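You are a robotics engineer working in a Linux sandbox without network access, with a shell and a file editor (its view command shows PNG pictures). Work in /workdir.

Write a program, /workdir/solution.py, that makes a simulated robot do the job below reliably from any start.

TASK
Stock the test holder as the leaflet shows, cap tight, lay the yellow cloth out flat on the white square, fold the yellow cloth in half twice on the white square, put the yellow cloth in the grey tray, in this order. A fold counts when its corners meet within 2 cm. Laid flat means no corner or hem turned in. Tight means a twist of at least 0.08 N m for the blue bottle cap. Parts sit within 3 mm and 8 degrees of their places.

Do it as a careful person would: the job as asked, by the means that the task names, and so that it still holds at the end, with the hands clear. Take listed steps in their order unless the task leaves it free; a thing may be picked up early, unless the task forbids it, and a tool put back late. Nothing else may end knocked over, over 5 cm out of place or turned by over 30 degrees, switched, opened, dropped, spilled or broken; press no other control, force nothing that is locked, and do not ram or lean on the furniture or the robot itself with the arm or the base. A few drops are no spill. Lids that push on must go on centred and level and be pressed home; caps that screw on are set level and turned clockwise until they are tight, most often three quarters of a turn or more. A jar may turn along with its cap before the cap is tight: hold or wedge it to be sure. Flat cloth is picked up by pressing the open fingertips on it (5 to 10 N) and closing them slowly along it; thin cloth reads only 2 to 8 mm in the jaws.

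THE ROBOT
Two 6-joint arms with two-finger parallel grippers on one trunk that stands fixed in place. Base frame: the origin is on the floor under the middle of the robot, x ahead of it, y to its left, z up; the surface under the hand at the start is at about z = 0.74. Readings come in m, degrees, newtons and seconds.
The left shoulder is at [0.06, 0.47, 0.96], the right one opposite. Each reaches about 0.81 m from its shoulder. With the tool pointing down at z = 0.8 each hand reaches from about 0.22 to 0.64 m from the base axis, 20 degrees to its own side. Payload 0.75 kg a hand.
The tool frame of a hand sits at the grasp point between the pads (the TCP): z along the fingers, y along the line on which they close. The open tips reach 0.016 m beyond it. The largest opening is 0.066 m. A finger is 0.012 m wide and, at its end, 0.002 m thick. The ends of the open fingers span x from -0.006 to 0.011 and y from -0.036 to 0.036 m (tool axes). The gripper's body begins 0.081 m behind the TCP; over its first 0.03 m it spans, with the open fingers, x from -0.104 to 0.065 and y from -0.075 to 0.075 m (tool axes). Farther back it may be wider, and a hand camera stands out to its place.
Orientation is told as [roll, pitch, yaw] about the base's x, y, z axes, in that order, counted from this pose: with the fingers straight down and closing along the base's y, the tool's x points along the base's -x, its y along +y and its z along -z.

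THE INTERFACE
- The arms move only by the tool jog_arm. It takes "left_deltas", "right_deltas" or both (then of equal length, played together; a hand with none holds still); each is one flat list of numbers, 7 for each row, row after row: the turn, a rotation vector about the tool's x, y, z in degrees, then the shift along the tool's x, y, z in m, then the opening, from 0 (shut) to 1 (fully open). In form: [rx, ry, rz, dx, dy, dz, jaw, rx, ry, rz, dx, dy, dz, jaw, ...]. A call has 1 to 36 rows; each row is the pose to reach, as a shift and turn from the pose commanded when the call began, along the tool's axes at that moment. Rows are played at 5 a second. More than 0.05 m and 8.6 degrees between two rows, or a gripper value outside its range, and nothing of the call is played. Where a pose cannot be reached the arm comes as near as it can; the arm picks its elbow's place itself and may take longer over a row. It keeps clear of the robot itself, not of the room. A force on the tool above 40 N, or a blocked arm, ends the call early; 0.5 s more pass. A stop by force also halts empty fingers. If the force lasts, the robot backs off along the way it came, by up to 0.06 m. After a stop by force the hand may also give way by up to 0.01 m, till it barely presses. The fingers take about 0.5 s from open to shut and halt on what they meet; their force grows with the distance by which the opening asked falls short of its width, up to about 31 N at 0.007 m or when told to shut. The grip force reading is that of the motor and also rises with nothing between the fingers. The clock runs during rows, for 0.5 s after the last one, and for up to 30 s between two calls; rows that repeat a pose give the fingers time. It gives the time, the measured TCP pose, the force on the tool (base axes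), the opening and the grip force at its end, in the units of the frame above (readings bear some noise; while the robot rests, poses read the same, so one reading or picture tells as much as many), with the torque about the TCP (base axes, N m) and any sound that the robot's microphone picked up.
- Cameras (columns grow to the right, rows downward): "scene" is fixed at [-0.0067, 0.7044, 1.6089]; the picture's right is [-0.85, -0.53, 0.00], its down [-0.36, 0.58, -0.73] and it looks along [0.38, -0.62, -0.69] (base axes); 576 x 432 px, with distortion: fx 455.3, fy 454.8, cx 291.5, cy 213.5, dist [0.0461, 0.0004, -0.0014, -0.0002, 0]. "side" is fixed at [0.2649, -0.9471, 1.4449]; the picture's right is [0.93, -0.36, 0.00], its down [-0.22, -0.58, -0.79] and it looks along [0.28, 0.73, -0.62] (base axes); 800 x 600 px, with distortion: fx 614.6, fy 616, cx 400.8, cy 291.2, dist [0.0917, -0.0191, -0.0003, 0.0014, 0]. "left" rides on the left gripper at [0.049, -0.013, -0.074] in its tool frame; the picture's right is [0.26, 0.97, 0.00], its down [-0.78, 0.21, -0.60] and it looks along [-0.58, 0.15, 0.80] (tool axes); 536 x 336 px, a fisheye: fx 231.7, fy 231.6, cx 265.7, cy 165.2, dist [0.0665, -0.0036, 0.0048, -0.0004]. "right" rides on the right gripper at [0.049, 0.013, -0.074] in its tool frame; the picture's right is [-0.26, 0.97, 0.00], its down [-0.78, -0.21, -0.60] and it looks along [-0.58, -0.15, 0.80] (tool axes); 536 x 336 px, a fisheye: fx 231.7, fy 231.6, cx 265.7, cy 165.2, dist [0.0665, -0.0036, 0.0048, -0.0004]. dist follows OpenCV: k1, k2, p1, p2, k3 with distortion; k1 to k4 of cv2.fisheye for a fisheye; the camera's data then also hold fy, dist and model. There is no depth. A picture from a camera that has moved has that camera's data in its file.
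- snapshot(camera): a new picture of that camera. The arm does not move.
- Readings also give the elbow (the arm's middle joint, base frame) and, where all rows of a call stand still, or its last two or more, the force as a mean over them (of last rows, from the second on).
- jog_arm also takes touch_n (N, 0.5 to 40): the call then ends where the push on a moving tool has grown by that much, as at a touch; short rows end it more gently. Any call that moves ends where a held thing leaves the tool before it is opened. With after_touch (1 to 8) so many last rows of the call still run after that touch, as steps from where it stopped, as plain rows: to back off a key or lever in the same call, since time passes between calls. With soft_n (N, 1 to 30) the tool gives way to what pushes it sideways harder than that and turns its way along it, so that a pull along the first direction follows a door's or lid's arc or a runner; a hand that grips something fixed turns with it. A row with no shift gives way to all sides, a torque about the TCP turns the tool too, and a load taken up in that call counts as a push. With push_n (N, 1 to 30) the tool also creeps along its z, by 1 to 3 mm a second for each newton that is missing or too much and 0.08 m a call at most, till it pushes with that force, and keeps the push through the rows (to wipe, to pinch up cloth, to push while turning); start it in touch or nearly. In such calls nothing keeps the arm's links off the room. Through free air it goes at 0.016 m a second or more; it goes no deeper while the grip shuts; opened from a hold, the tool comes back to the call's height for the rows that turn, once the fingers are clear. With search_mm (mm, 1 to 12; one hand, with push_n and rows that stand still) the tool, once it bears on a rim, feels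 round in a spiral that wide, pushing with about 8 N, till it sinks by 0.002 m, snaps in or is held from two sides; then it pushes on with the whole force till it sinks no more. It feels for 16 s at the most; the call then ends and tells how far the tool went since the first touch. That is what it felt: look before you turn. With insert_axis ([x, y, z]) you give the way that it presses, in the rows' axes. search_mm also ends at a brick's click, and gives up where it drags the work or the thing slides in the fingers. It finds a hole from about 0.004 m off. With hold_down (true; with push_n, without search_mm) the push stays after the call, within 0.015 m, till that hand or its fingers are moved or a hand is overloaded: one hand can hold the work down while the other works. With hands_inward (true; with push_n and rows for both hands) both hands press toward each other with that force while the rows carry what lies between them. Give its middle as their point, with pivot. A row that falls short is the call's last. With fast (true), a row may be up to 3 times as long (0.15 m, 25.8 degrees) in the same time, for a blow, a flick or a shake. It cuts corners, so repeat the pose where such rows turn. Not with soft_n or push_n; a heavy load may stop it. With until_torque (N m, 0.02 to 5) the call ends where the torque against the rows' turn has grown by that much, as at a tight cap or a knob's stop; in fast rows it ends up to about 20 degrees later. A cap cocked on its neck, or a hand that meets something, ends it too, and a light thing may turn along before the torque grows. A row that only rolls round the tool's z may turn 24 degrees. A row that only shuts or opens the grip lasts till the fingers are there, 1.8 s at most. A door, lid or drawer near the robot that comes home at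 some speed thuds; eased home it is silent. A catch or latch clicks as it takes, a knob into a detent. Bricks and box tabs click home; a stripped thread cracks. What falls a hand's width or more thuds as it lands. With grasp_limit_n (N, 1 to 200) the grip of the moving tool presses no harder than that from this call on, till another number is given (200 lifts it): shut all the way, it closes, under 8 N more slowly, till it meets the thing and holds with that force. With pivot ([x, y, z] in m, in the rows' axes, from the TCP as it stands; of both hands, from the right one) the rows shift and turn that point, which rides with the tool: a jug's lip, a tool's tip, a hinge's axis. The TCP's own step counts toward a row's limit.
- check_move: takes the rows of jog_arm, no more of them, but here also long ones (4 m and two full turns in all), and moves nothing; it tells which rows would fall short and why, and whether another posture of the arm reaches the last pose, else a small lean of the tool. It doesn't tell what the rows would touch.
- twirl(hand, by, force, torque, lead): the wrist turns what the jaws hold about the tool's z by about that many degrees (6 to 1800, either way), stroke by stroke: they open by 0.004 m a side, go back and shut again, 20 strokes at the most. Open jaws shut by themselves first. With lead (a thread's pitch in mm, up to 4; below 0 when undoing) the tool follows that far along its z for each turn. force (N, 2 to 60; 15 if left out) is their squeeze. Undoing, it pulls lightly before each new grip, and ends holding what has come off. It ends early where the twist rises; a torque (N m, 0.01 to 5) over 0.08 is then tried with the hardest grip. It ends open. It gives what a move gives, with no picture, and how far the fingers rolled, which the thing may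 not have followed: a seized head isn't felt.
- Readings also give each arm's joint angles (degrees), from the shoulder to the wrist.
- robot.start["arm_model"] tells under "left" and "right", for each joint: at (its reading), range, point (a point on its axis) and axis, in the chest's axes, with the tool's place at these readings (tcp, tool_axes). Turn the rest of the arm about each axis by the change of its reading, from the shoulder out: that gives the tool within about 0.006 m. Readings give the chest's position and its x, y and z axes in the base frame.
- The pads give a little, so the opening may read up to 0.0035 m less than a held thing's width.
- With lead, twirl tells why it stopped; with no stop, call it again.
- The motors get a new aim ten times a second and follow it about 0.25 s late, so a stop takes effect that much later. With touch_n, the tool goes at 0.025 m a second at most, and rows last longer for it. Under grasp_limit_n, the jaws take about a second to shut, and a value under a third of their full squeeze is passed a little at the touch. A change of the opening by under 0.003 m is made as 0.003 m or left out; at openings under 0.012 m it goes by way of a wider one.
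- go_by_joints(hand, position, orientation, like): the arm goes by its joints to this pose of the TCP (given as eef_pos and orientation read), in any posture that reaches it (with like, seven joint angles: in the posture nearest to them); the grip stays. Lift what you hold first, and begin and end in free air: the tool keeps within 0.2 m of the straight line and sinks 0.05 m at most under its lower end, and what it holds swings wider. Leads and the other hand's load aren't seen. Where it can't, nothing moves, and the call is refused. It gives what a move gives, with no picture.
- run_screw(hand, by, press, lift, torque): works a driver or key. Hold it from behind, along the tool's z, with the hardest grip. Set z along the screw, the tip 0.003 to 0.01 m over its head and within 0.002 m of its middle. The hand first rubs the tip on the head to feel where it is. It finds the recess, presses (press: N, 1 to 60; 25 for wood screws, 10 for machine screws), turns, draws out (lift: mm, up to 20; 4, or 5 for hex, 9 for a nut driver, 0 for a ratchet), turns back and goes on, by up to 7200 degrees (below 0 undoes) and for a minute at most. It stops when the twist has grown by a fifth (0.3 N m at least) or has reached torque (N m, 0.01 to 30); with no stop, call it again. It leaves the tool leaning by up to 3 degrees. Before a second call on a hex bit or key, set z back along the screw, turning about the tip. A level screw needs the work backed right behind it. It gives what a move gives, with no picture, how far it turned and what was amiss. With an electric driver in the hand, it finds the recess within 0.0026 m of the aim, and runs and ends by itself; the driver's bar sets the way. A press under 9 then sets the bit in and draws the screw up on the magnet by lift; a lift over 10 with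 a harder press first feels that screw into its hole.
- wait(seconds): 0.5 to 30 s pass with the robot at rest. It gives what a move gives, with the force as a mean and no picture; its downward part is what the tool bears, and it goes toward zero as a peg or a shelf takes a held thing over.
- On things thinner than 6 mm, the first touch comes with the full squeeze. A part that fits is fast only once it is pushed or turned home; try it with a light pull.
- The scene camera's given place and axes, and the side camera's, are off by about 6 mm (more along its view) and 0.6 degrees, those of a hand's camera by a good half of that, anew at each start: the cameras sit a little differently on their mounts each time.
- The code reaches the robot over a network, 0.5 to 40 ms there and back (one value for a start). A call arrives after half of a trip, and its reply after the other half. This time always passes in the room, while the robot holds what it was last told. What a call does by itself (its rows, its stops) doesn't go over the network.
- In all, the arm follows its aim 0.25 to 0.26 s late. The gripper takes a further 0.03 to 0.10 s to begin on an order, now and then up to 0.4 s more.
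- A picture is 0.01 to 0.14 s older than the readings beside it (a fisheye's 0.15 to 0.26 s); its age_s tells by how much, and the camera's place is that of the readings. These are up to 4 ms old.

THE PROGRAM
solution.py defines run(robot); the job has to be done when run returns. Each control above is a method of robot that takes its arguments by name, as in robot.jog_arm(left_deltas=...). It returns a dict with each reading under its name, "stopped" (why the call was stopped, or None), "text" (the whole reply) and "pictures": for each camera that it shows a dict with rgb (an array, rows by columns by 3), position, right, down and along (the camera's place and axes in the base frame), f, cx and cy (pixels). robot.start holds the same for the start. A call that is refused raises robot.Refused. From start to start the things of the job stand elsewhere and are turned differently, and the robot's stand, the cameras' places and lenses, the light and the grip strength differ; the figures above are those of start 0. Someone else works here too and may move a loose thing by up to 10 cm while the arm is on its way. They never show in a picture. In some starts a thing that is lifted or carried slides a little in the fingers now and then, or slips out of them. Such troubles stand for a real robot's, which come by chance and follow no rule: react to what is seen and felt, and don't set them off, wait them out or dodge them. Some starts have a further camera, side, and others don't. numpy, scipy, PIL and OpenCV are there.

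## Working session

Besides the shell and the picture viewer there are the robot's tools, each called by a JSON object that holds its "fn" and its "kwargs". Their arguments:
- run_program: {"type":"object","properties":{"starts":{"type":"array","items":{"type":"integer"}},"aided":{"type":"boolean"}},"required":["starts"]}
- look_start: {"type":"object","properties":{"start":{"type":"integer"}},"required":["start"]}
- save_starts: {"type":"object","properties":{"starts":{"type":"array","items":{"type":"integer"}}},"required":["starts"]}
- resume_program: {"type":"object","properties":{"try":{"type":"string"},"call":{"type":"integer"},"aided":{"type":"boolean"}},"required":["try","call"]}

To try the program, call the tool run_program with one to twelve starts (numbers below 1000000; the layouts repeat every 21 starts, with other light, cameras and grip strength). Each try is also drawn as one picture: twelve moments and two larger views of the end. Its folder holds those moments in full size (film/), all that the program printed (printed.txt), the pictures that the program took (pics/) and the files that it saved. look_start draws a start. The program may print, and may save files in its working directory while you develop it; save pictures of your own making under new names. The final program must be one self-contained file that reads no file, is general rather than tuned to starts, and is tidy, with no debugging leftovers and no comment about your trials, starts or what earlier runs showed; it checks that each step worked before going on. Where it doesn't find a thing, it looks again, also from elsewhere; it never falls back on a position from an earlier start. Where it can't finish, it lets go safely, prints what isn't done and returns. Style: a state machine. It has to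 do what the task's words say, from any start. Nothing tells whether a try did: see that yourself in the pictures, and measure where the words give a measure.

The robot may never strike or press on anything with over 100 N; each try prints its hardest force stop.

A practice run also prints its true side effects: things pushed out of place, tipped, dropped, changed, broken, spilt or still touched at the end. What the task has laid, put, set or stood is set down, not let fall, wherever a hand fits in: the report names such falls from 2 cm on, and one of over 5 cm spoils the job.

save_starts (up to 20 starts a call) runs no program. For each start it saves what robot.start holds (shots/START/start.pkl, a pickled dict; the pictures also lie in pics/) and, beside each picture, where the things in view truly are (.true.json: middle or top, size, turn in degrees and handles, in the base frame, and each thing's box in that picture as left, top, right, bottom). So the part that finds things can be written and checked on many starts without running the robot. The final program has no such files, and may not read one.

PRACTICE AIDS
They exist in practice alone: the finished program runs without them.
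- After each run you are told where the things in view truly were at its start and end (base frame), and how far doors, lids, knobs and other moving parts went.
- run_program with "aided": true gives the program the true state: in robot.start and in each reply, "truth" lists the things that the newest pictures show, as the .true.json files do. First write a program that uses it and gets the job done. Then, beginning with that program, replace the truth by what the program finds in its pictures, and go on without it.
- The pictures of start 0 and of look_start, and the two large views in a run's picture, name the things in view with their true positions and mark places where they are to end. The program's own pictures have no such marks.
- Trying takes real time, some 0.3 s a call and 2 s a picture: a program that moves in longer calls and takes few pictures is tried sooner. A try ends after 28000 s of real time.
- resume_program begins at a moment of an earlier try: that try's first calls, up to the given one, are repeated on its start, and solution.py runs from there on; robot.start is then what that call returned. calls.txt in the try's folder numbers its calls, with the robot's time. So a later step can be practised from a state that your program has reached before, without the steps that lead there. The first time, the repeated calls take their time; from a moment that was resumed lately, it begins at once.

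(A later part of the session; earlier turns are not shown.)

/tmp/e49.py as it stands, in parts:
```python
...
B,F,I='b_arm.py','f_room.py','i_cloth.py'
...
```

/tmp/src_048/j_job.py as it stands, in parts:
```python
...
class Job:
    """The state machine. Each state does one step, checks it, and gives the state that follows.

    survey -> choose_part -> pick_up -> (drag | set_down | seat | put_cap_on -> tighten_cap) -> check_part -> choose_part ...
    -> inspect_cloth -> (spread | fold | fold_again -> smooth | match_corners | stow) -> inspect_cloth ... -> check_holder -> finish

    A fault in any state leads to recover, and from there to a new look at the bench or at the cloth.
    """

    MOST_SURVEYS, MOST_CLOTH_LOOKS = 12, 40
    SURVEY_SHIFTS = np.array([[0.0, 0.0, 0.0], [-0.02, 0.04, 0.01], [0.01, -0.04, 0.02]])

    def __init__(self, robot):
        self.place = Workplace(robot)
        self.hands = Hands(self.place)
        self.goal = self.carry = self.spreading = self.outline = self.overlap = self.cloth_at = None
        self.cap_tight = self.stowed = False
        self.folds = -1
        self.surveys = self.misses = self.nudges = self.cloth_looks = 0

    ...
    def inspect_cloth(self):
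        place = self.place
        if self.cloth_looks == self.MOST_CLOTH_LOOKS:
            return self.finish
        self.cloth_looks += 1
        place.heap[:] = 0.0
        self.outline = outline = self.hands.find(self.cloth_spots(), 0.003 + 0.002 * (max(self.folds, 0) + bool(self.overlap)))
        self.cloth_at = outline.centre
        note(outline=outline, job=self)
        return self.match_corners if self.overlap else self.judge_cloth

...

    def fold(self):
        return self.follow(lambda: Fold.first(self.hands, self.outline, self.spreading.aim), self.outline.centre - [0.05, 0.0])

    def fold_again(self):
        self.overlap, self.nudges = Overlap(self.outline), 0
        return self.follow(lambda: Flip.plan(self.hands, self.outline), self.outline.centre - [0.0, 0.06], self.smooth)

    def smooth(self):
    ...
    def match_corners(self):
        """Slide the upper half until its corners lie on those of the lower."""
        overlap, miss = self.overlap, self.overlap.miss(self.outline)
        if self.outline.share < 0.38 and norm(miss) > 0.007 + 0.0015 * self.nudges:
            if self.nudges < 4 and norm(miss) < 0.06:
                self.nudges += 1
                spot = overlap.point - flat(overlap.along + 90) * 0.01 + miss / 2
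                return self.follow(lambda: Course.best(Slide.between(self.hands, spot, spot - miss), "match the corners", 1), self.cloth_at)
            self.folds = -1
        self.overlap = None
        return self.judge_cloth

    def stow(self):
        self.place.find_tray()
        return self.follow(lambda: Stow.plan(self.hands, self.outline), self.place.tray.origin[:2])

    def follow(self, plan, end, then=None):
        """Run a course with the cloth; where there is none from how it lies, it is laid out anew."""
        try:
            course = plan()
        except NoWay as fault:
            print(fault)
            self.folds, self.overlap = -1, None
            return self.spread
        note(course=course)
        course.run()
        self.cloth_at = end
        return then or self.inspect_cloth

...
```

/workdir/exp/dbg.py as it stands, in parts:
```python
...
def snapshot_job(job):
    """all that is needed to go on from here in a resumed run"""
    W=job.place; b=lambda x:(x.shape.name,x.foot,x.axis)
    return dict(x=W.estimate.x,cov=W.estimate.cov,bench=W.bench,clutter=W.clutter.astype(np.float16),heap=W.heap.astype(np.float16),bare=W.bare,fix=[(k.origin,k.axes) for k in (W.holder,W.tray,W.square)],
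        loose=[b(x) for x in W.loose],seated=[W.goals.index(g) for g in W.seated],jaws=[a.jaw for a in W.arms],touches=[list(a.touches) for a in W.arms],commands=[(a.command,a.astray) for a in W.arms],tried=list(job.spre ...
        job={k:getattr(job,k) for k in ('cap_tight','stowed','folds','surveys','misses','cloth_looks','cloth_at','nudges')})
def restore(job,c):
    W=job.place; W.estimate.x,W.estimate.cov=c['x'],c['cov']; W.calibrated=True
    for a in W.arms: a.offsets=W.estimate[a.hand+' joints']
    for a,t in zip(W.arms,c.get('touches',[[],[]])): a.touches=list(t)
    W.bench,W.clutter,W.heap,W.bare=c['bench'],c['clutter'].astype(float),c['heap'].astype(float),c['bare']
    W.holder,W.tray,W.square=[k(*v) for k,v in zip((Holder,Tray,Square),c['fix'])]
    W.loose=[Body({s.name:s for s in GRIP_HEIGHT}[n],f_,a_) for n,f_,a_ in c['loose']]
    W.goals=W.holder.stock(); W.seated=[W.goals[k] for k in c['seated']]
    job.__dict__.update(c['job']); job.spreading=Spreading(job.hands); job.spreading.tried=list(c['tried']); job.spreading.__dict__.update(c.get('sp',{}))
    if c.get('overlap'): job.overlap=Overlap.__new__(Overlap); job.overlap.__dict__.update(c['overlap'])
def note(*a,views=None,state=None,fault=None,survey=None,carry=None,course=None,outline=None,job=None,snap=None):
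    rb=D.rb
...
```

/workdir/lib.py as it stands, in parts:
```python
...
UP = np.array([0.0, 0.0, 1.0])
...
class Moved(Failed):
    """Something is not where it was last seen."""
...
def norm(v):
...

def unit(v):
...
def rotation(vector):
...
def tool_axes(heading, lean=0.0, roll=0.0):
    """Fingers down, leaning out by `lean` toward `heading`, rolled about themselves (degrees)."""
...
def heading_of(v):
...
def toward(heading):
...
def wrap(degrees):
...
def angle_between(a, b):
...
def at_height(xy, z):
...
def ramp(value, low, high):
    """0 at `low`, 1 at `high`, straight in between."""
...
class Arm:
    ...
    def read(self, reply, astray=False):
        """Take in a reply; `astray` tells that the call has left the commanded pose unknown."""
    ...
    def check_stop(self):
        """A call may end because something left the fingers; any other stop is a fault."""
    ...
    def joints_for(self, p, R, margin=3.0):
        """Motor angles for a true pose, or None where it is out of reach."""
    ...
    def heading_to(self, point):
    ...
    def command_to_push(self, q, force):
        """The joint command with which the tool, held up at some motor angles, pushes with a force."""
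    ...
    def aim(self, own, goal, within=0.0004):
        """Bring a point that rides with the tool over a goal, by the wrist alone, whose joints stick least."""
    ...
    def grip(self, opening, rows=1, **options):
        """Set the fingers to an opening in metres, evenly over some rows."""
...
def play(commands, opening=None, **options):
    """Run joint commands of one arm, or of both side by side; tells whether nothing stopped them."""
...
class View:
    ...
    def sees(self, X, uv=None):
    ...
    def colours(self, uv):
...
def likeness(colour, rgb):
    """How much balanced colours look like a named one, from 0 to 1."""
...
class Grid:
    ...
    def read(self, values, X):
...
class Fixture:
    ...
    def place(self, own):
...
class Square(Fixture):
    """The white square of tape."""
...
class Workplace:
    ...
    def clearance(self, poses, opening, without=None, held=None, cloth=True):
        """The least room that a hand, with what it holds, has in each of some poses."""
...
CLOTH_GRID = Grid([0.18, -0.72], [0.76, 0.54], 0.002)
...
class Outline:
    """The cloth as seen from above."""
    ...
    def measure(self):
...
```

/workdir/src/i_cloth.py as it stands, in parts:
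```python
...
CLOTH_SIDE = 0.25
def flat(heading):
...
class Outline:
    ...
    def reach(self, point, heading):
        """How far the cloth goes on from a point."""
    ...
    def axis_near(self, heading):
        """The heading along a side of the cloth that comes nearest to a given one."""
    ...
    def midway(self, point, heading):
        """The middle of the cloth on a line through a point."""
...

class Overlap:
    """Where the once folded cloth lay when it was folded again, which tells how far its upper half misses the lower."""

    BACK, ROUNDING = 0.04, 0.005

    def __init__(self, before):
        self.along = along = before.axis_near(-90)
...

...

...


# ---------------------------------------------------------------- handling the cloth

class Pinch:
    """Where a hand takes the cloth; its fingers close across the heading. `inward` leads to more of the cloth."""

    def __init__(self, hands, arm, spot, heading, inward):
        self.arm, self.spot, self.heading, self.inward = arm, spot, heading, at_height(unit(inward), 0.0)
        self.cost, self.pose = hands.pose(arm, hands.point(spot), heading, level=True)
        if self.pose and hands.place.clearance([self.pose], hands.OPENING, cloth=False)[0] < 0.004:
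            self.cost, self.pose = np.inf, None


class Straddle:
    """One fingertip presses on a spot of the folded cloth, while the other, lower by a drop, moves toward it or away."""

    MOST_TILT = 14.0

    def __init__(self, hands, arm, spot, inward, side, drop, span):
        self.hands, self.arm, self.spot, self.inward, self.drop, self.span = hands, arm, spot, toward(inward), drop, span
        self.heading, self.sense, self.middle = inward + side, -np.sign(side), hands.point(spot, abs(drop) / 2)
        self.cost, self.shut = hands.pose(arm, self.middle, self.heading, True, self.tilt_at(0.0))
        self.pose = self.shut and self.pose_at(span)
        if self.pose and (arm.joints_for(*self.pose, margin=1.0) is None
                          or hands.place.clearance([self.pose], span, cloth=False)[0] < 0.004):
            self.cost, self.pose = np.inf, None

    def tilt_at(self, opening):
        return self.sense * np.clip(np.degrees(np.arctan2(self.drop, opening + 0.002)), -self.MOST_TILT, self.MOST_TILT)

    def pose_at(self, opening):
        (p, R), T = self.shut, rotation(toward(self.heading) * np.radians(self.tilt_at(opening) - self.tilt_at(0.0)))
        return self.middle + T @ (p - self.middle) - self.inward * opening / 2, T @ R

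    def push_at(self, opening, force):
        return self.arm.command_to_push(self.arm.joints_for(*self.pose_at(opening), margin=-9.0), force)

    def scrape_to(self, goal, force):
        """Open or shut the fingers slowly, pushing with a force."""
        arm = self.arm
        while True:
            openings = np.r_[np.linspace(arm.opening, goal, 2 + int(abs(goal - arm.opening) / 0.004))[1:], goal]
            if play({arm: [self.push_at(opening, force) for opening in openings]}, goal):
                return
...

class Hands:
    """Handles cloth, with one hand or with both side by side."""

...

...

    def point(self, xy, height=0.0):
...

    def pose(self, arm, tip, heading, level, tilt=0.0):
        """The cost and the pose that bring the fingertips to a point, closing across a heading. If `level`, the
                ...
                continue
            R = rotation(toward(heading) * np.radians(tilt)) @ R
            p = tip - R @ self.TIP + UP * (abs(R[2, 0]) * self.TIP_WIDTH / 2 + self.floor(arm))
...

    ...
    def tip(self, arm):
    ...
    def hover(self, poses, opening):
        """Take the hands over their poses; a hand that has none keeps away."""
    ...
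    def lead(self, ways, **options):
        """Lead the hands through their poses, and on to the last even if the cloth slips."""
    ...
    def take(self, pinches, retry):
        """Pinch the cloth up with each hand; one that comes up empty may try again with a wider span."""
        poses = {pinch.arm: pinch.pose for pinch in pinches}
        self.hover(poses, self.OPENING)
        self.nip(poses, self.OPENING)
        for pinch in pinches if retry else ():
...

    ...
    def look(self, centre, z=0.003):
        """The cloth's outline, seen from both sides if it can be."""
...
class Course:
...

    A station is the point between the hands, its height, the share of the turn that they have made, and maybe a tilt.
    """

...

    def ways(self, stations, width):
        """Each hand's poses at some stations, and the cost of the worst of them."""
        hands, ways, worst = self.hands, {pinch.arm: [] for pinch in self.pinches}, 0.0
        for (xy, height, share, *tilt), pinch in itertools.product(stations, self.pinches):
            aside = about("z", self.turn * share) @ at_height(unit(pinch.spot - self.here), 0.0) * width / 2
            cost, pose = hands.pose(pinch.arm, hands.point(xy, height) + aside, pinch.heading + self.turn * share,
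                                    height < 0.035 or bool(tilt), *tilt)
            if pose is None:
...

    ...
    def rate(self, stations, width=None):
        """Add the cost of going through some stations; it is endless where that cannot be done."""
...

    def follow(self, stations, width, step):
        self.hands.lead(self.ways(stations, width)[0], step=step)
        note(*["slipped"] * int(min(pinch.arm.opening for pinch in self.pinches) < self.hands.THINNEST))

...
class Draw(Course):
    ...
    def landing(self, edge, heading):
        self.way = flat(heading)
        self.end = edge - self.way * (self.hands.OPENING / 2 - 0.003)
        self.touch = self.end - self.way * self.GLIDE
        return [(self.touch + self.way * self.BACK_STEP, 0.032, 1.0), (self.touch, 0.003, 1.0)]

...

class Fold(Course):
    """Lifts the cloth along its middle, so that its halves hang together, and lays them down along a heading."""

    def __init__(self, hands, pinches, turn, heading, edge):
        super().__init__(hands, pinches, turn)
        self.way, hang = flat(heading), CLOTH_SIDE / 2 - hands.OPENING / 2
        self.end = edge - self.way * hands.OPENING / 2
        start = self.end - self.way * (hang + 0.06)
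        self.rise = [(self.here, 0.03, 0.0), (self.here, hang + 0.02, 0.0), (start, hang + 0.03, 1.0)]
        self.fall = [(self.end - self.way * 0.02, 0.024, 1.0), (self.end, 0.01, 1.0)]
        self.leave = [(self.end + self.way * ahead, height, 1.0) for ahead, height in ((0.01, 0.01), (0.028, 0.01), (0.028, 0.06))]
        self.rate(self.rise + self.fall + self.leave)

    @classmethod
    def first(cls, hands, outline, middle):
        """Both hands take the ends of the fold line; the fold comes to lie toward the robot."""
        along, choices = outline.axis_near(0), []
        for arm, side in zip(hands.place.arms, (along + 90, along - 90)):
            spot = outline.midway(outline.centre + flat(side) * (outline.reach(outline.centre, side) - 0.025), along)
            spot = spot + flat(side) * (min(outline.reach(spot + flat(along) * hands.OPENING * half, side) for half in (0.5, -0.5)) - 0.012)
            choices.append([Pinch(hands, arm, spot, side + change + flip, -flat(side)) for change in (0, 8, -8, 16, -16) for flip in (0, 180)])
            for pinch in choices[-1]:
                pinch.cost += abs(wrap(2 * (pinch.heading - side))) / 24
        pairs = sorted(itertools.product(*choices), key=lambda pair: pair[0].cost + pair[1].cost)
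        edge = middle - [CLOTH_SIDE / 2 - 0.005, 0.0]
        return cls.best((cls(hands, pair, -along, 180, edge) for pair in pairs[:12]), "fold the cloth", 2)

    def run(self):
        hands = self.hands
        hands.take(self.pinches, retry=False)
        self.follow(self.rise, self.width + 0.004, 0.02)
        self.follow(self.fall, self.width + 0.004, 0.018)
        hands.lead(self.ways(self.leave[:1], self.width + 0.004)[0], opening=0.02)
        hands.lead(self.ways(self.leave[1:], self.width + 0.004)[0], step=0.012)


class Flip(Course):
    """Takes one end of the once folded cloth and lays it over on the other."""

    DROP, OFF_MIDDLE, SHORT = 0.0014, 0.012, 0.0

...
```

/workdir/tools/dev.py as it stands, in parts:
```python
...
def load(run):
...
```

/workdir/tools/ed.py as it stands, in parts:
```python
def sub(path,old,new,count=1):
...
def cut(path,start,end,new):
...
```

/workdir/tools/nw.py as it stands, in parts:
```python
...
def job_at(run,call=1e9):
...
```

```bash
cd /workdir && grep -l "Stow" runs/*/out.txt | tail -20; for f in $(grep -l "Stow" runs/04[3-9]*/out.txt runs/05*/out.txt); do echo == $f; grep -B2 -A9 "Stow " $f | cut -c1-200 | head -30; done | head -120
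```

```text
runs/027_start26/out.txt
runs/027_start30/out.txt
runs/027_start47/out.txt
runs/027_start5/out.txt
runs/027_start68/out.txt
runs/027_start9/out.txt
runs/042_start9/out.txt
runs/044_start9/out.txt
runs/045_start11/out.txt
runs/045_start16/out.txt
runs/045_start20/out.txt
runs/046_start23/out.txt
runs/048_start47/out.txt
runs/048_start59/out.txt
== runs/044_start9/out.txt
== runs/045_start11/out.txt
    true open 0.27 top 17 d3 [4, 7, 7, 10, 13, 16] dxy [2, 2, 3, 6, 8, 9] z [14, 1, 4, 11]
      tray [-0.498  0.026  0.671]
   Stow 1.4 [('r', [362, 119], 89)] turn 93 way 
      down [1.062 0.456 3.317]
      shut [-5.554 -0.14   3.534] 0.0073 7.0
537 875.8 CLOTH 2 0.26  [378, -333] -10 [137, 133, 128] [127, 128, 132] gaps [10, 8, 10, 9] sq 603 tray 96 
    true open 0.26 top 23 d3 [4, 8, 11, 11, 11, 15] dxy [2, 6, 7, 8, 9, 15] z [16, 14, 20, 23]
stow: the holder, the square or the tray is not to be seen
FAULT 631 []
Traceback (most recent call last):
  File "solution.py", line 2744, in run
    job.run()
== runs/045_start16/out.txt
    true open 0.28 top 24 d3 [16, 22, 28, 32, 33, 42] dxy [16, 21, 25, 26, 29, 36] z [9, 23, 1, 1]
      tray [-0.371 -0.123  0.837]
   Stow 1.5 [('r', [366, 69], -90)] turn 94 way 
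      down [0.475 0.007 1.677]
      shut [-6.804  1.482  2.113] 0.0076 27.1
610 930.9 CLOTH None 0.34  [359, -338] 17 [129, 128, 92] [158, 177, 186] gaps [6, 43, 36, 23] sq 596 tray 143 
    true open 0.35 top 34 d3 [20, 20, 82, 83, 103, 103] dxy [17, 20, 82, 82, 102, 102] z [5, 16, 1, 1]
   Tow 2.1 [('r', [390, -294], -43)] turn 45 way [0.06  0.998]
      took 0.046 [('r', 0.0046)]
635 972.6 CLOTH None 0.25  [401, -8] 38 [104, 108, 79] [145, 164, 157] gaps [3, 33, 34, 29] sq 248 tray 469 
    true open 0.27 top 43 d3 [9, 14, 48, 54, 55, 61] dxy [9, 11, 45, 48, 52, 56] z [18, 26, 1, 1]
   Tow 0.2 [('l', [434, 0], -50)] turn 15 way [0.575 0.818]
== runs/045_start20/out.txt
    true open 0.28 top 35 d3 [5, 6, 8, 22, 24, 27] dxy [5, 5, 7, 14, 15, 17] z [4, 21, 1, 1]
      tray [-0.668 -0.71  -0.468]
   Stow 1.4 [('r', [363, 25], -90)] turn 94 way 
      down [ 0.093 -1.963  4.32 ]
      shut [-1.676  1.063  4.373] 0.0061 23.4
514 782.1 CLOTH None 0.27  [363, -410] -6 [136, 132, 130] [135, 122, 142] gaps [11, 12, 19, 2] sq 583 tray 90 
    true open 0.26 top 33 d3 [2, 4, 6, 30, 31, 32] dxy [1, 3, 4, 26, 26, 27] z [9, 23, 5, 6]
   Tow 1.3 [('r', [396, -374], -30)] turn 31 way [0.018 1.   ]
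      took 0.046 [('r', 0.0022)]
541 830.0 CLOTH None 0.45  [392, -70] -18 [108, 131, 131] [227, 233, 218] gaps [18, 5, 39, 27] sq 293 tray 488 
    true open 0.45 top 31 d3 [17, 33, 235, 236, 242, 243] dxy [15, 17, 234, 235, 242, 242] z [1, 31, 1, 3]
   Lay 0.9 [('l', [450, -6], 72), ('r', [396, -178], 72)] turn 17 way [1. 0.]
== runs/046_start23/out.txt
    true open 0.27 top 23 d3 [8, 13, 19, 21, 32, 33] dxy [3, 13, 18, 19, 31, 31] z [12, 1, 2, 5]
      tray [-0.811  0.1    0.787]
   Stow 1.5 [('r', [418, 7], -95)] turn 101 way 
     rise 569 tip [12, -1, 49] 2.8 top 73 corners [73, -73, 9] [83, -38, 1] [78, -52, 1] [75, -74, 3] max 37
     carried 571 tip [-267, -27, 51] 2.8 top 90 corners [-297, 56, 13] [-320, 38, 1] [-302, 48, 2] [-292, 60, 8] max 36
     left 576 tip [43, 4, 71] 39.8 top 47 corners [-30, 65, 27] [-57, 52, 5] [-40, 65, 10] [-33, 66, 28] max 37
584 827.2 CLOTH None 0.22  [447, -424] -29 [125, 125, 118] [116, 112, 124] gaps [27, 17, 20, 10] sq 606 tray 116 
    true open 0.2 top 47 d3 [3, 19, 20, 22, 36, 37] dxy [3, 7, 10, 21, 28, 30] z [27, 5, 10, 28]
STOPPED
KeyboardInterrupt
END 584 827.2
== runs/048_start47/out.txt
      edges [ 8.   0.  -0.5  0. ]
      tray [-0.243  0.043  0.674]
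   Stow 1.4 [('r', [363, 16], -93)] turn 89 way 
      shut [-7.247  1.386  2.91 ] 0.0038 9.8
stow: the fingers did not get all the layers
FAULT 373 []
386 598.3 CLOTH None 0.24  [395, 13] 0 [123, 123, 131] [113, 129, 133] gaps [27, 9, 6, 4] sq 139 tray 546 
    true open 0.24 top 31 d3 [2, 4, 9, 10, 10, 11] dxy [1, 2, 3, 4, 6, 6] z [10, 1, 2, 11]
   Tow 0.8 [('l', [430, 56], -39)] turn -45 way [0.999 0.045]
      took 0.046 [('l', 0.0023)]
410 637.8 CLOTH None 0.31  [467, 34] 0 [172, 195, 160] [75, 124, 95] gaps [54, 22, 28, 31] sq 127 tray 564 
    true open 0.32 top 49 d3 [14, 17, 19, 104, 105, 121] dxy [10, 17, 17, 104, 105, 121] z [7, 1, 2, 11]
== runs/048_start59/out.txt
      edges [ 6. -2.  0.  2.]
      tray [ 0.005 -0.254 -0.45 ]
   Stow 1.5 [('r', [352, 31], -93)] turn 93 way 
      shut [-5.572  0.311  4.162] 0.0101 28.1
     rise 259 top 69 corners [-409, 102, 2] [-426, 95, 13] [-407, 105, 1] [-411, 103, 2] max 25
     carried 261 top 81 corners [-311, 89, 1] [-307, 82, 6] [-415, 92, 1] [-384, 72, 1] max 109
     left 265 top 37 corners [-56, 68, 5] [-52, 68, 12] [-154, 33, 1] [-126, 30, 16] max 108
271 412.9 CLOTH None 0.37  [342, -399] 21 [131, 127, 51] [180, 217, 167] gaps [6, 43, 64, 20] sq 636 tray 169 
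    true open 0.35 top 37 d3 [8, 32, 80, 83, 104, 108] dxy [4, 28, 80, 83, 104, 108] z [5, 12, 1, 16]
   Lift 1.7 [('r', [342, -400], 82)] turn 0 way 
      took 0.046 [('r', 0.0032)]
290 444.7 CLOTH None 0.15  [424, 35] -32 [89, 81, 62] [103, 135, 130] gaps [37, 19, 17, 19] sq 147 tray 569 
```

```bash
cd /workdir && cat tools/nw.py; cat runs/053*/out.txt | cut -c1-200; python3 - <<'E'
import json,glob
for st in (24,25,26,27,28,33,42,44):
    f=glob.glob(f'/workdir/shots/{st}/pics/*scene.true.json') or glob.glob(f'/workdir/shots/{st}/**/*scene*.true.json',recursive=True)
    T=json.load(open(f[0])); T=T if isinstance(T,list) else T.get('things',T)
    print(st%21,[(t['name'][:12],[round(x*1e3) for x in (t.get('middle') or t.get('top') or t.get('centre'))[:2]]) for t in T if not any(k in t['name'] for k in ('cell','cap','loupe','brush','bottle'))])
E
```

```text
"""workplaces and views from runs of the new harness"""
import sys; sys.path.insert(0,'/workdir/tools')
from dev import *
import lib
src=open('/workdir/exp/dbg.py').read(); exec(src[src.index('def restore'):src.index('def note')])
def job_at(run,call=1e9):
    start,S=pickle.load(open(f'/workdir/runs/{run}/states.pkl','rb')); c=[x for x in S if x[0]<=call][-1]
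    J=Job(types.SimpleNamespace(start=start)); restore(J,c[3]); return J
def all_views(run,J=None):
    J=J or job_at(run); s,log=load(run); W=J.place; A={a.hand:a for a in W.arms}
    return J,views_of(log,A,{a.hand:W.cameras[a] for a in W.arms}),log
def truth_of(v,name): return [t for t in v.truth or [] if t['name']==name]
RESUMED /workdir/runs/048_start59/states.pkl inspect_cloth
left 35 0.002 0
no pose
right 40 -0.001 0.008
   edge [-1.5 -1.5 -1.  -1.5 -1.5]
  pressed [-1, -1, 3]
     up 17 tip [18,1,44] 0.0 open 0.51 top 15 [250,-50,2] [253,-50,1] [-4,-53,1] [11,-48,3] max 257
left 20 0.0 0
   edge [6.  5.5 5.5 5.5 5.5]
  pressed [-2, 0, 1]
     up 35 tip [21,-1,42] 2.1 open 0.49 top 58 [-13,-50,1] [0,-90,1] [-3,166,1] [-18,132,1] max 256
left 45 0.005 0
no pose
right 40 0.001 0
   edge [0.5 0.5 1.  1.5 1. ]
  pressed [1, 0, 4]
     up 52 tip [15,0,46] 2.5 open 0.46 top 60 [234,-56,1] [252,-50,1] [2,-24,15] [16,-39,7] max 253
MIN 4.4114065329233805
END 251 393.5
3 [('yellow cloth', [344, -179]), ('white square', [435, 90]), ('grey tray', [382, -415]), ('grey tray', [382, -415]), ('silver power', [305, -586]), ('green safe s', [347, -586]), ('silver power', [305, -622]), ('green safe s', [347, -622])]
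4 [('yellow cloth', [359, -83]), ('white square', [435, 190]), ('grey tray', [351, -321]), ('grey tray', [351, -321]), ('green safe s', [347, -486]), ('silver power', [305, -486]), ('green safe s', [347, -522]), ('silver power', [305, -522]), ('white parts ', [325, -540])]
5 [('yellow cloth', [390, -141]), ('white square', [435, 90]), ('grey tray', [355, -458]), ('grey tray', [355, -458]), ('silver power', [305, -586]), ('green safe s', [347, -586]), ('silver power', [305, -622]), ('green safe s', [347, -622]), ('white parts ', [325, -640])]
6 [('yellow cloth', [390, -142]), ('white square', [435, 90]), ('grey tray', [368, -437]), ('folded blue ', [454, 736]), ('blue t-shirt', [505, 417]), ('grey tray', [368, -437]), ('yellow box', [700, 645]), ('green safe s', [347, -586]), ('silver power', [305, -586])]
7 [('yellow cloth', [370, 26]), ('white square', [435, 290]), ('grey tray', [369, -245]), ('grey tray', [369, -245]), ('silver power', [305, -386]), ('green safe s', [347, -386]), ('silver power', [305, -422]), ('green safe s', [347, -422]), ('white parts ', [325, -440])]
12 [('yellow cloth', [326, -4]), ('white square', [435, 290]), ('grey tray', [344, -216]), ('grey tray', [344, -216]), ('silver power', [305, -386]), ('green safe s', [347, -386]), ('silver power', [305, -422]), ('green safe s', [347, -422]), ('white parts ', [325, -440])]Traceback (most recent call last):
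  File "<stdin>", line 4, in <module>
IndexError: list index out of range
```

```bash
cd /workdir && cp -r src /tmp/src_053 && cat tools/ed.py && python3 - <<'E'
import sys; sys.path.insert(0,'tools')
from ed import *
f='i_cloth.py'
cut(f,'class Overlap:','# ---------------------------------------------------------------- handling the cloth','')
cut(f,'class Pinch:','class Hands:','''class Pinch:
    """Where a hand takes the cloth; its fingers close across the heading. `inward` leads to more of the cloth."""

    def __init__(self, hands, arm, spot, heading, inward, least_lean=-40):
        self.hands, self.arm, self.spot, self.heading, self.least_lean = hands, arm, spot, heading, least_lean
        self.inward = at_height(unit(inward), 0.0)
        self.cost, self.pose = hands.pose(arm, hands.point(spot), heading, True, least_lean)
        if self.pose and hands.place.clearance([self.pose], hands.OPENING, cloth=False)[0] < 0.004:
            self.cost, self.pose = np.inf, None

    def move_to_edge(self, inset):
        """Look at the edge of the cloth from just above, and move the pinch so that it lies that far inside."""
        view, steps, edges = self.hands.place.look(self.arm), np.arange(-0.025, 0.012, 0.0005), []
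        for aside in np.linspace(-0.012, 0.012, 5):
            X = self.hands.point(self.spot, 0.001) + steps[:, None] * self.inward + aside * np.cross(UP, self.inward)
            pixels = view.pixels(X)
            seen = view.sees(X, pixels)
            first = np.argmax(seen & (likeness("cloth", view.colours(pixels)) > 0.5))
            edges += [steps[first]] * bool(first > 1 and seen[first - 2])
        note("edge", np.array(edges) * 1e3)
        shift = self.inward * np.clip(np.median(edges) + inset if edges else 0.0, -0.01, 0.01)
        self.spot, self.pose = self.spot + shift[:2], (self.pose[0] + shift, self.pose[1])


class EdgePinch:
    """Takes all layers at a folded edge. One fingertip holds them down, while the other, a little lower, scrapes
    over the bench from outside and pushes them up into a ridge."""

    OUTSIDE, INSIDE, DROP, MOST_TILT, PUSH, DRAG = 0.004, 0.036, 0.0016, 14.0, 6.5, 2.5
    least_lean = -40

    def __init__(self, hands, arm, edge, inward, side):
        self.hands, self.arm, self.spot, self.inward = hands, arm, edge + flat(inward) * self.INSIDE, toward(inward)
        self.heading, self.sense, self.middle = inward + side, -np.sign(side), hands.point(self.spot, self.DROP / 2)
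        self.span = self.OUTSIDE + self.INSIDE
        self.cost, self.shut = hands.pose(arm, self.middle, self.heading, True, tilt=self.tilt_at(0.0))
        self.pose = self.shut and self.pose_at(self.span)
        if self.pose and (arm.joints_for(*self.pose, margin=1.0) is None
                          or hands.place.clearance([self.pose], self.span, cloth=False)[0] < 0.004):
            self.cost, self.pose = np.inf, None

    def tilt_at(self, opening):
        return self.sense * min(np.degrees(np.arctan2(self.DROP, opening + 0.002)), self.MOST_TILT)

    def pose_at(self, opening):
        (p, R), T = self.shut, rotation(toward(self.heading) * np.radians(self.tilt_at(opening) - self.tilt_at(0.0)))
        return self.middle + T @ (p - self.middle) - self.inward * opening / 2, T @ R

    def push_at(self, opening, force):
        return self.arm.command_to_push(self.arm.joints_for(*self.pose_at(opening), margin=-9.0), force)

    def take(self):
        hands, arm = self.hands, self.arm
        hands.hover({arm: self.pose}, self.span)
        hands.shift({arm: self.pose}, UP * 0.006, step=0.015)
        play({arm: [self.push_at(self.span, -UP * self.PUSH)]})
        while True:
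            openings = np.r_[np.linspace(arm.opening, 0.0, 2 + int(arm.opening / 0.004))[1:], 0.0]
            if play({arm: [self.push_at(opening, self.inward * self.DRAG - UP * self.PUSH) for opening in openings]}, 0.0):
                break
            arm.check_stop()
            arm.jaw = arm.opening / arm.MAX_OPENING
        arm.grip(0.0, rows=2)
        note("shut", (hands.tip(arm) - hands.point(self.spot)) * 1e3, arm.opening, arm.squeeze)


''')
cut(f,'    def pose(self, arm, tip, heading, level, tilt=0.0):','            R = rotation(toward(heading) * np.radians(tilt)) @ R','''    def pose(self, arm, tip, heading, level, least_lean=-40, tilt=0.0):
        """The cost and the pose that bring the fingertips to a point, closing across a heading. If `level`, the
        hand leans toward that heading, so that the line between them has no other tilt than the given one."""
        best, way = (np.inf, None), heading if level else arm.heading_to(tip)
        steepest = 55 + 29 * ramp(tip[2] - self.place.bench, 0.03, 0.12)
        for lean in np.arange(steepest, least_lean if level else max(least_lean, 0), -2):
            R = tool_axes(way, lean, heading - way)
            if max(R[2, 0], abs(R[2, 1])) > np.sin(np.radians(steepest - 14)) and steepest < 70:
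                continue
''')
sub(f,'''A station is the point between the hands, its height, the share of the turn that they have made, and maybe a tilt.''','''A station is the point between the hands, its height, and the share of the turn that they have made.''')
sub(f,'for (xy, height, share, *tilt), pinch in','for (xy, height, share), pinch in')
sub(f,'''height < 0.035 or bool(tilt), *tilt)''','''self.is_level(pinch, height, share), pinch.least_lean)''')
sub(f,'''    def ways(self, stations, width):''','''    def is_level(self, pinch, height, share):
        return height < 0.035

    def ways(self, stations, width):''')
s=open('src/'+f).read()
s=s[:s.index('class Fold(Course):')]+'''class Fold(Course):
    """Lifts the cloth along its middle, so that its halves hang together, and lays them down along a heading."""

    INSET, HANG, LEDGE = 0.007, CLOTH_SIDE / 2 - Hands.OPENING / 2, 0.008

    def __init__(self, hands, pinches, turn, heading, edge, spare):
        super().__init__(hands, pinches, turn)
        self.way = flat(heading)
        self.end = edge - self.way * hands.OPENING / 2
        start, shares = self.end - self.way * (self.HANG + spare), np.linspace(0, 1, 2 + int(abs(turn) / 20))
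        self.rise = [(self.here, 0.03, 0.0)] + [(self.here + (start - self.here) * share, self.HANG + 0.03, share) for share in shares]
        self.fall = [(self.end - self.way * 0.02, 0.024, 1.0), (self.end, 0.01, 1.0)]
        self.leave = [(self.end + self.way * ahead, height, 1.0) for ahead, height in ((0.01, 0.01), (0.028, 0.01), (0.028, 0.06))]
        self.rate(self.rise + self.fall + self.leave)

    def is_level(self, pinch, height, share):
        """A hand that draws the cloth toward its shoulder may lean that way."""
        return height < 0.035 and (share == 0 or self.way @ flat(pinch.arm.heading_to(self.end)) > -0.6)

    @classmethod
    def pairs(cls, hands, outline, shift, least_lean):
        """The ways to pinch both ends of the line across the middle of the cloth, the best first."""
        along, choices = outline.axis_near(0), []
        for arm, side in zip(hands.place.arms, (along + 90, along - 90)):
            spot = outline.midway(outline.centre + flat(side) * (outline.reach(outline.centre, side) - 0.025), along) + flat(along) * shift
            spot = spot + flat(side) * (outline.reach(spot, side) - cls.INSET - 0.003)
            choices.append([Pinch(hands, arm, spot, side + change + flip, -flat(side), least_lean)
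                            for change in (0, 8, -8, 16, -16) for flip in (180, 0)[:1 + (least_lean < 0)]])
            for pinch in choices[-1]:
                pinch.cost += abs(wrap(2 * (pinch.heading - side))) / 24
        return sorted(itertools.product(*choices), key=lambda pair: pair[0].cost + pair[1].cost)

    @classmethod
    def first(cls, hands, outline):
        """The cloth is turned in the air, so that the fold comes to lie on the right, where the second fold can be reached.
        Its lower half is left longer by a ledge, at which the fingers get under both halves."""
        x, y = hands.place.square.origin[:2]
        pairs, turn = cls.pairs(hands, outline, -cls.LEDGE / 2, -40)[:4], -90 - outline.axis_near(0)
        ideal = np.clip(0.07, y - Square.HALF + 0.008, y + 0.01)
        return cls.best((cls(hands, pair, turn, -90, np.array([x - 0.01, ideal - over]), spare)
                         for over, spare in ((0.0, 0.06), (0.0, 0.04), (0.01, 0.04), (0.01, 0.025), (0.02, 0.025), (0.03, 0.02))
                         for pair in pairs), "fold the cloth", 1)

    @classmethod
    def second(cls, hands, outline):
        """The fold comes to lie away from the robot."""
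        pairs, x = cls.pairs(hands, outline, 0.0, 30)[:4], hands.place.square.origin[0]
        return cls.best((cls(hands, pair, -outline.axis_near(0), 0, np.array([x + ahead, outline.centre[1]]), spare)
                         for ahead, spare in ((0.03, 0.06), (0.015, 0.05), (0.0, 0.04), (-0.015, 0.03)) for pair in pairs), "fold the cloth again", 1)

    def run(self):
        hands = self.hands
        hands.hover({pinch.arm: pinch.pose for pinch in self.pinches}, hands.OPENING)
        hands.shift({pinch.arm: pinch.pose for pinch in self.pinches}, UP * 0.025)
        for pinch in self.pinches:
            pinch.move_to_edge(self.INSET)
        hands.grasp(self.pinches, retry=False)
        width = norm(self.pinches[0].spot - self.pinches[1].spot) + 0.004
        self.follow(self.rise, width, 0.02, rest=3)
        self.follow(self.fall, width, 0.018)
        hands.lead(self.ways(self.leave[:1], width)[0], opening=0.02)
        hands.lead(self.ways(self.leave[1:], width)[0], step=0.012)


class Stow(Course):
    """Draws the folded cloth into the tray by the corner where its layers are joined. It swings in as a trailer
    does, and enters along the tray's diagonal."""

    INSET, ALL_LAYERS, TRAIL = 0.012, 0.0035, 0.1

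    def __init__(self, hands, pinch, outward, heading):
        super().__init__(hands, [pinch], wrap(heading - outward))
        end = hands.place.tray.origin[:2] + flat(heading) * 0.06
        guides = [self.here, self.here + flat(outward - 35) * 0.16, end - flat(heading - 8) * 0.22, end]
        path, facing = [sum(w * guide for w, guide in zip(((1 - t) ** 3, 3 * t * (1 - t) ** 2, 3 * t * t * (1 - t), t ** 3), guides))
                        for t in np.linspace(0, 1, 13)], outward
        self.rise, self.carry = [(self.here, 0.012, 0.0)], []
        for before, xy in zip(path, path[1:]):
            facing += wrap(heading_of(xy - before) - facing) * (1 - np.exp(-norm(xy - before) / self.TRAIL))
            self.carry.append((xy, 0.036 + 0.014 * ramp(norm(xy - end), 0.3, 0.2), (facing - outward) / self.turn))
        share, way = self.carry[-1][2], flat(heading)
        self.fall = [(end, 0.014, share)]
        self.leave = [(end + way * 0.008, 0.01, share), (end + way * 0.008, 0.07, share)]
        del self.carry[-1]
        self.rate(self.rise + self.carry + self.fall + self.leave)

    @classmethod
    def plan(cls, hands, outline):
        arm, along = hands.place.arms[1], outline.axis_near(0)
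        heading = wrap(4 * heading_of(hands.place.tray.axes[:, 0])) / 4 - 135
        spot = outline.centre + flat(along - 90) * (outline.reach(outline.centre, along - 90) - 0.025)
        edge = spot + flat(along) * outline.reach(spot, along) + flat(along - 90) * (0.025 - cls.INSET)
        pinches = sorted((EdgePinch(hands, arm, edge, along + 180 + change, side) for change in (0, -10, -20) for side in (-90, 90)),
                         key=lambda pinch: pinch.cost + angle_between(pinch.inward, -toward(along)) / 20)
        return cls.best((cls(hands, pinch, along - 45, heading) for pinch in pinches), "reach the tray", 1)

    def run(self):
        hands, pinch = self.hands, self.pinches[0]
        pinch.take()
        self.follow(self.rise, 0.0, 0.012)
        if pinch.arm.opening < self.ALL_LAYERS:
            hands.lead({pinch.arm: [(pinch.pose[0] + UP * 0.008, pinch.pose[1])]}, step=0.005, opening=pinch.span)
            hands.shift({pinch.arm: pinch.pose}, UP * 0.06)
            raise Moved("the fingers did not get all the layers")
        self.follow(self.carry, 0.0, 0.018)
        self.follow(self.fall, 0.0, 0.012)
        hands.lead(self.ways(self.leave[:1], 0.0)[0], opening=0.03, rest=3)
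        hands.lead(self.ways(self.leave[1:], 0.0)[0], step=0.015)
'''
open('src/'+f,'w').write(s)
sub(f,'''        """Pinch the cloth up with each hand; one that comes up empty may try again with a wider span."""
        poses = {pinch.arm: pinch.pose for pinch in pinches}
        self.hover(poses, self.OPENING)
''','''        self.hover({pinch.arm: pinch.pose for pinch in pinches}, self.OPENING)
        self.grasp(pinches, retry)

    def grasp(self, pinches, retry):
        """Pinch the cloth up with each hand; one that comes up empty may try again with a wider span."""
        poses = {pinch.arm: pinch.pose for pinch in pinches}
''')
sub(f,'''    def follow(self, stations, width, step):
        self.hands.lead(self.ways(stations, width)[0], step=step)''','''    def follow(self, stations, width, step, rest=0):
        self.hands.lead(self.ways(stations, width)[0], step=step, rest=rest)''')
j='j_job.py'
sub(j,"(spread | fold | fold_again -> smooth | match_corners | stow)","(spread | fold | fold_again | stow)")
sub(j,"self.outline = self.overlap = self.cloth_at","self.outline = self.cloth_at")
sub(j,"self.misses = self.nudges = ","self.misses = ")
sub(j,"0.002 * (max(self.folds, 0) + bool(self.overlap)))","0.002 * max(self.folds, 0))")
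sub(j,"return self.match_corners if self.overlap else self.judge_cloth","return self.judge_cloth")
cut(j,"    def fold(self):","    def stow(self):",'''    def fold(self):
        return self.follow(lambda: Fold.first(self.hands, self.outline))

    def fold_again(self):
        return self.follow(lambda: Fold.second(self.hands, self.outline))

''')
sub(j,"Stow.plan(self.hands, self.outline), self.place.tray.origin[:2])","Stow.plan(self.hands, self.outline))")
sub(j,"def follow(self, plan, end, then=None):","def follow(self, plan):")
sub(j,"self.folds, self.overlap = -1, None","self.folds = -1")
sub(j,'''        self.cloth_at = end
        return then or self.inspect_cloth''','''        self.cloth_at = course.middle
        return self.inspect_cloth''')
sub(f,'''        self.way = flat(heading)
        self.end = edge - self.way * hands.OPENING / 2
        start, shares''','''        self.way = flat(heading)
        self.end, self.middle = edge - self.way * hands.OPENING / 2, edge - self.way * CLOTH_SIDE / 4
        start, shares''')
sub(f,'''        end = hands.place.tray.origin[:2] + flat(heading) * 0.06
''','''        self.middle = hands.place.tray.origin[:2]
        end = self.middle + flat(heading) * 0.06
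''')
d=open('exp/dbg.py').read()
d=d.replace(",overlap=job.overlap and dict(job.overlap.__dict__),",",").replace("'cloth_at','nudges')","'cloth_at')").replace("    if c.get('overlap'): job.overlap=Overlap.__new__(Overlap); job.overlap.__dict__.update(c['overlap'])\n","")
d=d.replace("sp={k:getattr(job.spreading,k) for k in ('steps','slides','was_flat')}","sp={k:v for k,v in job.spreading.__dict__.items() if isinstance(v,(int,bool,str))}")
open('exp/dbg.py','w').write(d)
E
python3 tools/build.py dev; cat tools/dev.py; ls -d runs/04[4-8]* | tr '\n' ' '
```

```text
def sub(path,old,new,count=1):
    path='/workdir/src/'+path; s=open(path).read(); assert old in s,(path,old[:60]); open(path,'w').write(s.replace(old,new,count))
def cut(path,start,end,new):
    path='/workdir/src/'+path; s=open(path).read(); i=s.index(start); j=s.index(end,i) if end else len(s); open(path,'w').write(s[:i]+new+s[j:])
import sys,pickle,types,re,time; sys.path.insert(0,'/workdir'); sys.path.insert(0,'/workdir/tools')
from lib import *
from mont import mont
np.set_printoptions(precision=2,suppress=True,linewidth=190)
def base(s):
    rb=types.SimpleNamespace(start=s); A={h:Arm(rb,h) for h in HANDS}; E=Estimate()
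    return A,E,{h:Camera(A[h],s['pictures'][h],E) for h in HANDS}
def load(run):
    s,log=pickle.load(open(f'/workdir/runs/{run}/log.pkl','rb'))
    for n,kw,r,tag in log:
        for p in r.get('pictures',{}).values(): p['rgb']=cv2.imdecode(p['rgb'],1)
    return s,log
def views_of(log,A,C):
    V=[]
    for k,(n,kw,r,tag) in enumerate(log):
        if 't' in r:
            for a in A.values(): a.read(r)
        if n=='snapshot' and kw['camera'] in HANDS:
            c=kw['camera']; v=View(C[c],r['pictures'][c]); v.name=c
            v.tag=tag; v.k=k+1; v.truth=r.get('truth'); V.append(v)
    return V
def start_of(run): return int(re.search(r'start(\d+)',run).group(1))
def cal_views(run):
    s,log=load(run); c=pickle.load(open(f'/workdir/cal/{"w" if int(run[:3])>11 else ""}{start_of(run)}.pkl','rb'))
    A,E,C=base(c['start']); E.x,E.cov=c['x'][:24],c['cov'][:24,:24]
    for h in HANDS: A[h].offsets=E[h+' joints']
    return c['start'],A,E,C,views_of(log,A,C)
def crop(v,X,half=0.05,size=300):
    c=v.pixels(X); r=half/norm(np.array(X)-v.t)*v.lens.focal[0]; s=size/2/r
    Mx=np.array([[-s,0,size/2+s*c[0]],[0,-s,size/2+s*c[1]]])
    return cv2.warpAffine(v.rgb[...,::-1],Mx,(size,size),flags=cv2.INTER_CUBIC),lambda uv:-np.asarray(uv)*s+Mx[:,2]
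def dots(im,uv,col=(0,0,255),r=1):
    for u in np.reshape(uv,(-1,2)): cv2.circle(im,(int(u[0]*8),int(u[1]*8)),r*8,col,-1,cv2.LINE_AA,3)
SH={'cleaner bottle':BOTTLE,'black loupe':LOUPE,'blue bottle cap':CAP,'green test cell':CELL,'orange brush':BRUSH}
def true_body(t):
    sh=SH[t['name']]; ax=UP if t['tilt']<45 else toward(t['yaw']+90)
    return Body(sh,np.array(t['centre'])-ax*max(t['size'][2],sh.length)/2,ax)

def workplace(run):
    """a Workplace from the cache, without a robot"""
    st=run if isinstance(run,int) else start_of(run); c=pickle.load(open(f'/workdir/cal/w{st}.pkl','rb'))
    W=Workplace(types.SimpleNamespace(start=c['start'])); W.estimate.x,W.estimate.cov=c['x'],c['cov']; W.calibrated=True
    for a in W.arms: a.offsets=W.estimate[a.hand+' joints']
    W.bench,W.clutter,W.heap=c['bench'],c['clutter'],c['heap']
    W.holder,W.tray,W.square=[k(*v) for k,v in zip((Holder,Tray,Square),c['fix'])]
    W.loose=[Body({s.name:s for s in GRIP_HEIGHT}[n],f_,a_) for n,f_,a_ in c['loose']]
    return W
runs/044_start9 runs/045_start0 runs/045_start1 runs/045_start10 runs/045_start11 runs/045_start13 runs/045_start15 runs/045_start16 runs/045_start18 runs/045_start2 runs/045_start20 runs/045_start6 runs/045_start8 runs/046_start22 runs/046_start23 runs/046_start29 runs/046_start34 runs/046_start38 runs/046_start39 runs/046_start41 runs/046_start42 runs/046_start51 runs/046_start59 runs/046_start62 runs/046_start89 runs/048_start22 runs/048_start26 runs/048_start29 runs/048_start38 runs/048_start41 runs/048_start47 runs/048_start59 runs/048_start62 runs/048_start68 runs/048_start80 runs/048_start83 runs/048_start89 
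```

```bash
cd /workdir && cat > /tmp/fe.py <<'E'
import sys; sys.path.insert(0,'/workdir/tools')
from nw import *
import lib
def synth(c,sx,sy,ang=0):
    O=Outline.__new__(Outline); d=(CLOTH_GRID.xy-c)@np.array([flat(ang),flat(ang+90)]).T
    O.mask=(np.abs(d[...,0])<sx/2)&(np.abs(d[...,1])<sy/2); O.whole=True; O.measure(); return O
def desc(C,sts):
    out=[]
    for st in sts:
        w=C.ways([st],C.width)[0]
        out.append(' '.join(f"{a.hand[0]}{(H.tip.__func__ and (p+R@H.TIP)[:2]*1e3).round().astype(int)}l{round(angle_between(R[:,2],-UP))}h{round(heading_of(R[:,2]))}" for a,[(p,R)] in w.items()))
    return ' | '.join(out)
for run in sys.argv[1:]:
    J=job_at(run); W=J.place; H=J.hands; W.heap[:]=0; W.loose=[]
    print('==',run,'sq',W.square.origin[:2].round(3),'aim',J.spreading.aim.round(3),'tray',W.tray.origin[:2].round(3),round(heading_of(W.tray.axes[:,0])))
    try:
        t=time.time(); F=Fold.first(H,synth(J.spreading.aim,.258,.258)); print(' F1',round(F.cost,1),round(time.time()-t,1),[round(wrap(p.heading)) for p in F.pinches],'over',round((W.square.origin[1]-.15-(F.end[1]-.023))*1e3),desc(F,[F.rise[-1],F.leave[1]]))
        t=time.time(); G=Fold.second(H,synth(F.middle+[0,.003],.258,.134)); print(' F2',round(G.cost,1),round(time.time()-t,1),desc(G,[(G.here,0,0),G.rise[-1],G.leave[1]]))
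        t=time.time(); S=Stow.plan(H,synth(G.middle,.132,.134)); print(' S',round(S.cost,1),round(time.time()-t,1),round(S.pinches[0].heading),'end facing',round(-45+S.turn*S.fall[0][2]),[(x[0]*1e3).round().astype(int).tolist() for x in S.carry[::2]],desc(S,[S.rise[0],S.leave[0]]))
    except NoWay as e: print('  ',e)
E
python3 /tmp/fe.py 045_start0 045_start2 045_start1 045_start15 045_start11 045_start16 045_start20 045_start8
```

```text
== 045_start0 sq [0.48 0.04] aim [0.48 0.04] tray [ 0.4  -0.49] 9
   the hands find no way to fold the cloth
== 045_start2 sq [0.49 0.1 ] aim [0.49 0.09] tray [ 0.42 -0.45] 6
   the hands find no way to fold the cloth
== 045_start1 sq [0.44 0.28] aim [0.42 0.26] tray [ 0.36 -0.23] 1
 F1 5.0 3.9 [90, 82] over 12 l[549 273]l16h-22 r[309 273]l62h71 | l[549 118]l13h0 r[309 118]l17h67
   the hands find no way to fold the cloth again
== 045_start15 sq [0.43 0.29] aim [0.41 0.27] tray [ 0.37 -0.24] -6
 F1 5.4 3.8 [90, 82] over 12 l[543 277]l16h-22 r[303 277]l64h72 | l[543 122]l13h0 r[303 122]l17h68
   the hands find no way to fold the cloth again
== 045_start11 sq [0.44 0.19] aim [0.44 0.19] tray [ 0.36 -0.34] 2
 F1 2.7 0.9 [90, 90] over -28 l[546 255]l16h-24 r[306 255]l54h71 | l[546  65]l21h0 r[306  65]l15h65
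   the hands find no way to fold the cloth again
== 045_start16 sq [0.44 0.14] aim [0.44 0.13] tray [ 0.37 -0.38] 4
 F1 2.7 1.0 [90, 90] over -84 l[553 255]l16h-24 r[313 255]l54h71 | l[553  65]l23h0 r[313  65]l15h65
   the hands find no way to fold the cloth again
== 045_start20 sq [0.44 0.1 ] aim [0.44 0.09] tray [ 0.35 -0.41] 4
 F1 2.6 1.0 [90, 90] over -125 l[548 255]l16h-24 r[308 255]l54h71 | l[548  65]l21h0 r[308  65]l15h65
   the hands find no way to fold the cloth again
== 045_start8 sq [0.44 0.18] aim [0.44 0.18] tray [ 0.37 -0.34] 0
 F1 2.9 1.0 [90, 90] over -35 l[550 255]l16h-24 r[310 255]l52h71 | l[550  65]l21h0 r[310  65]l15h65
   the hands find no way to fold the cloth again
```

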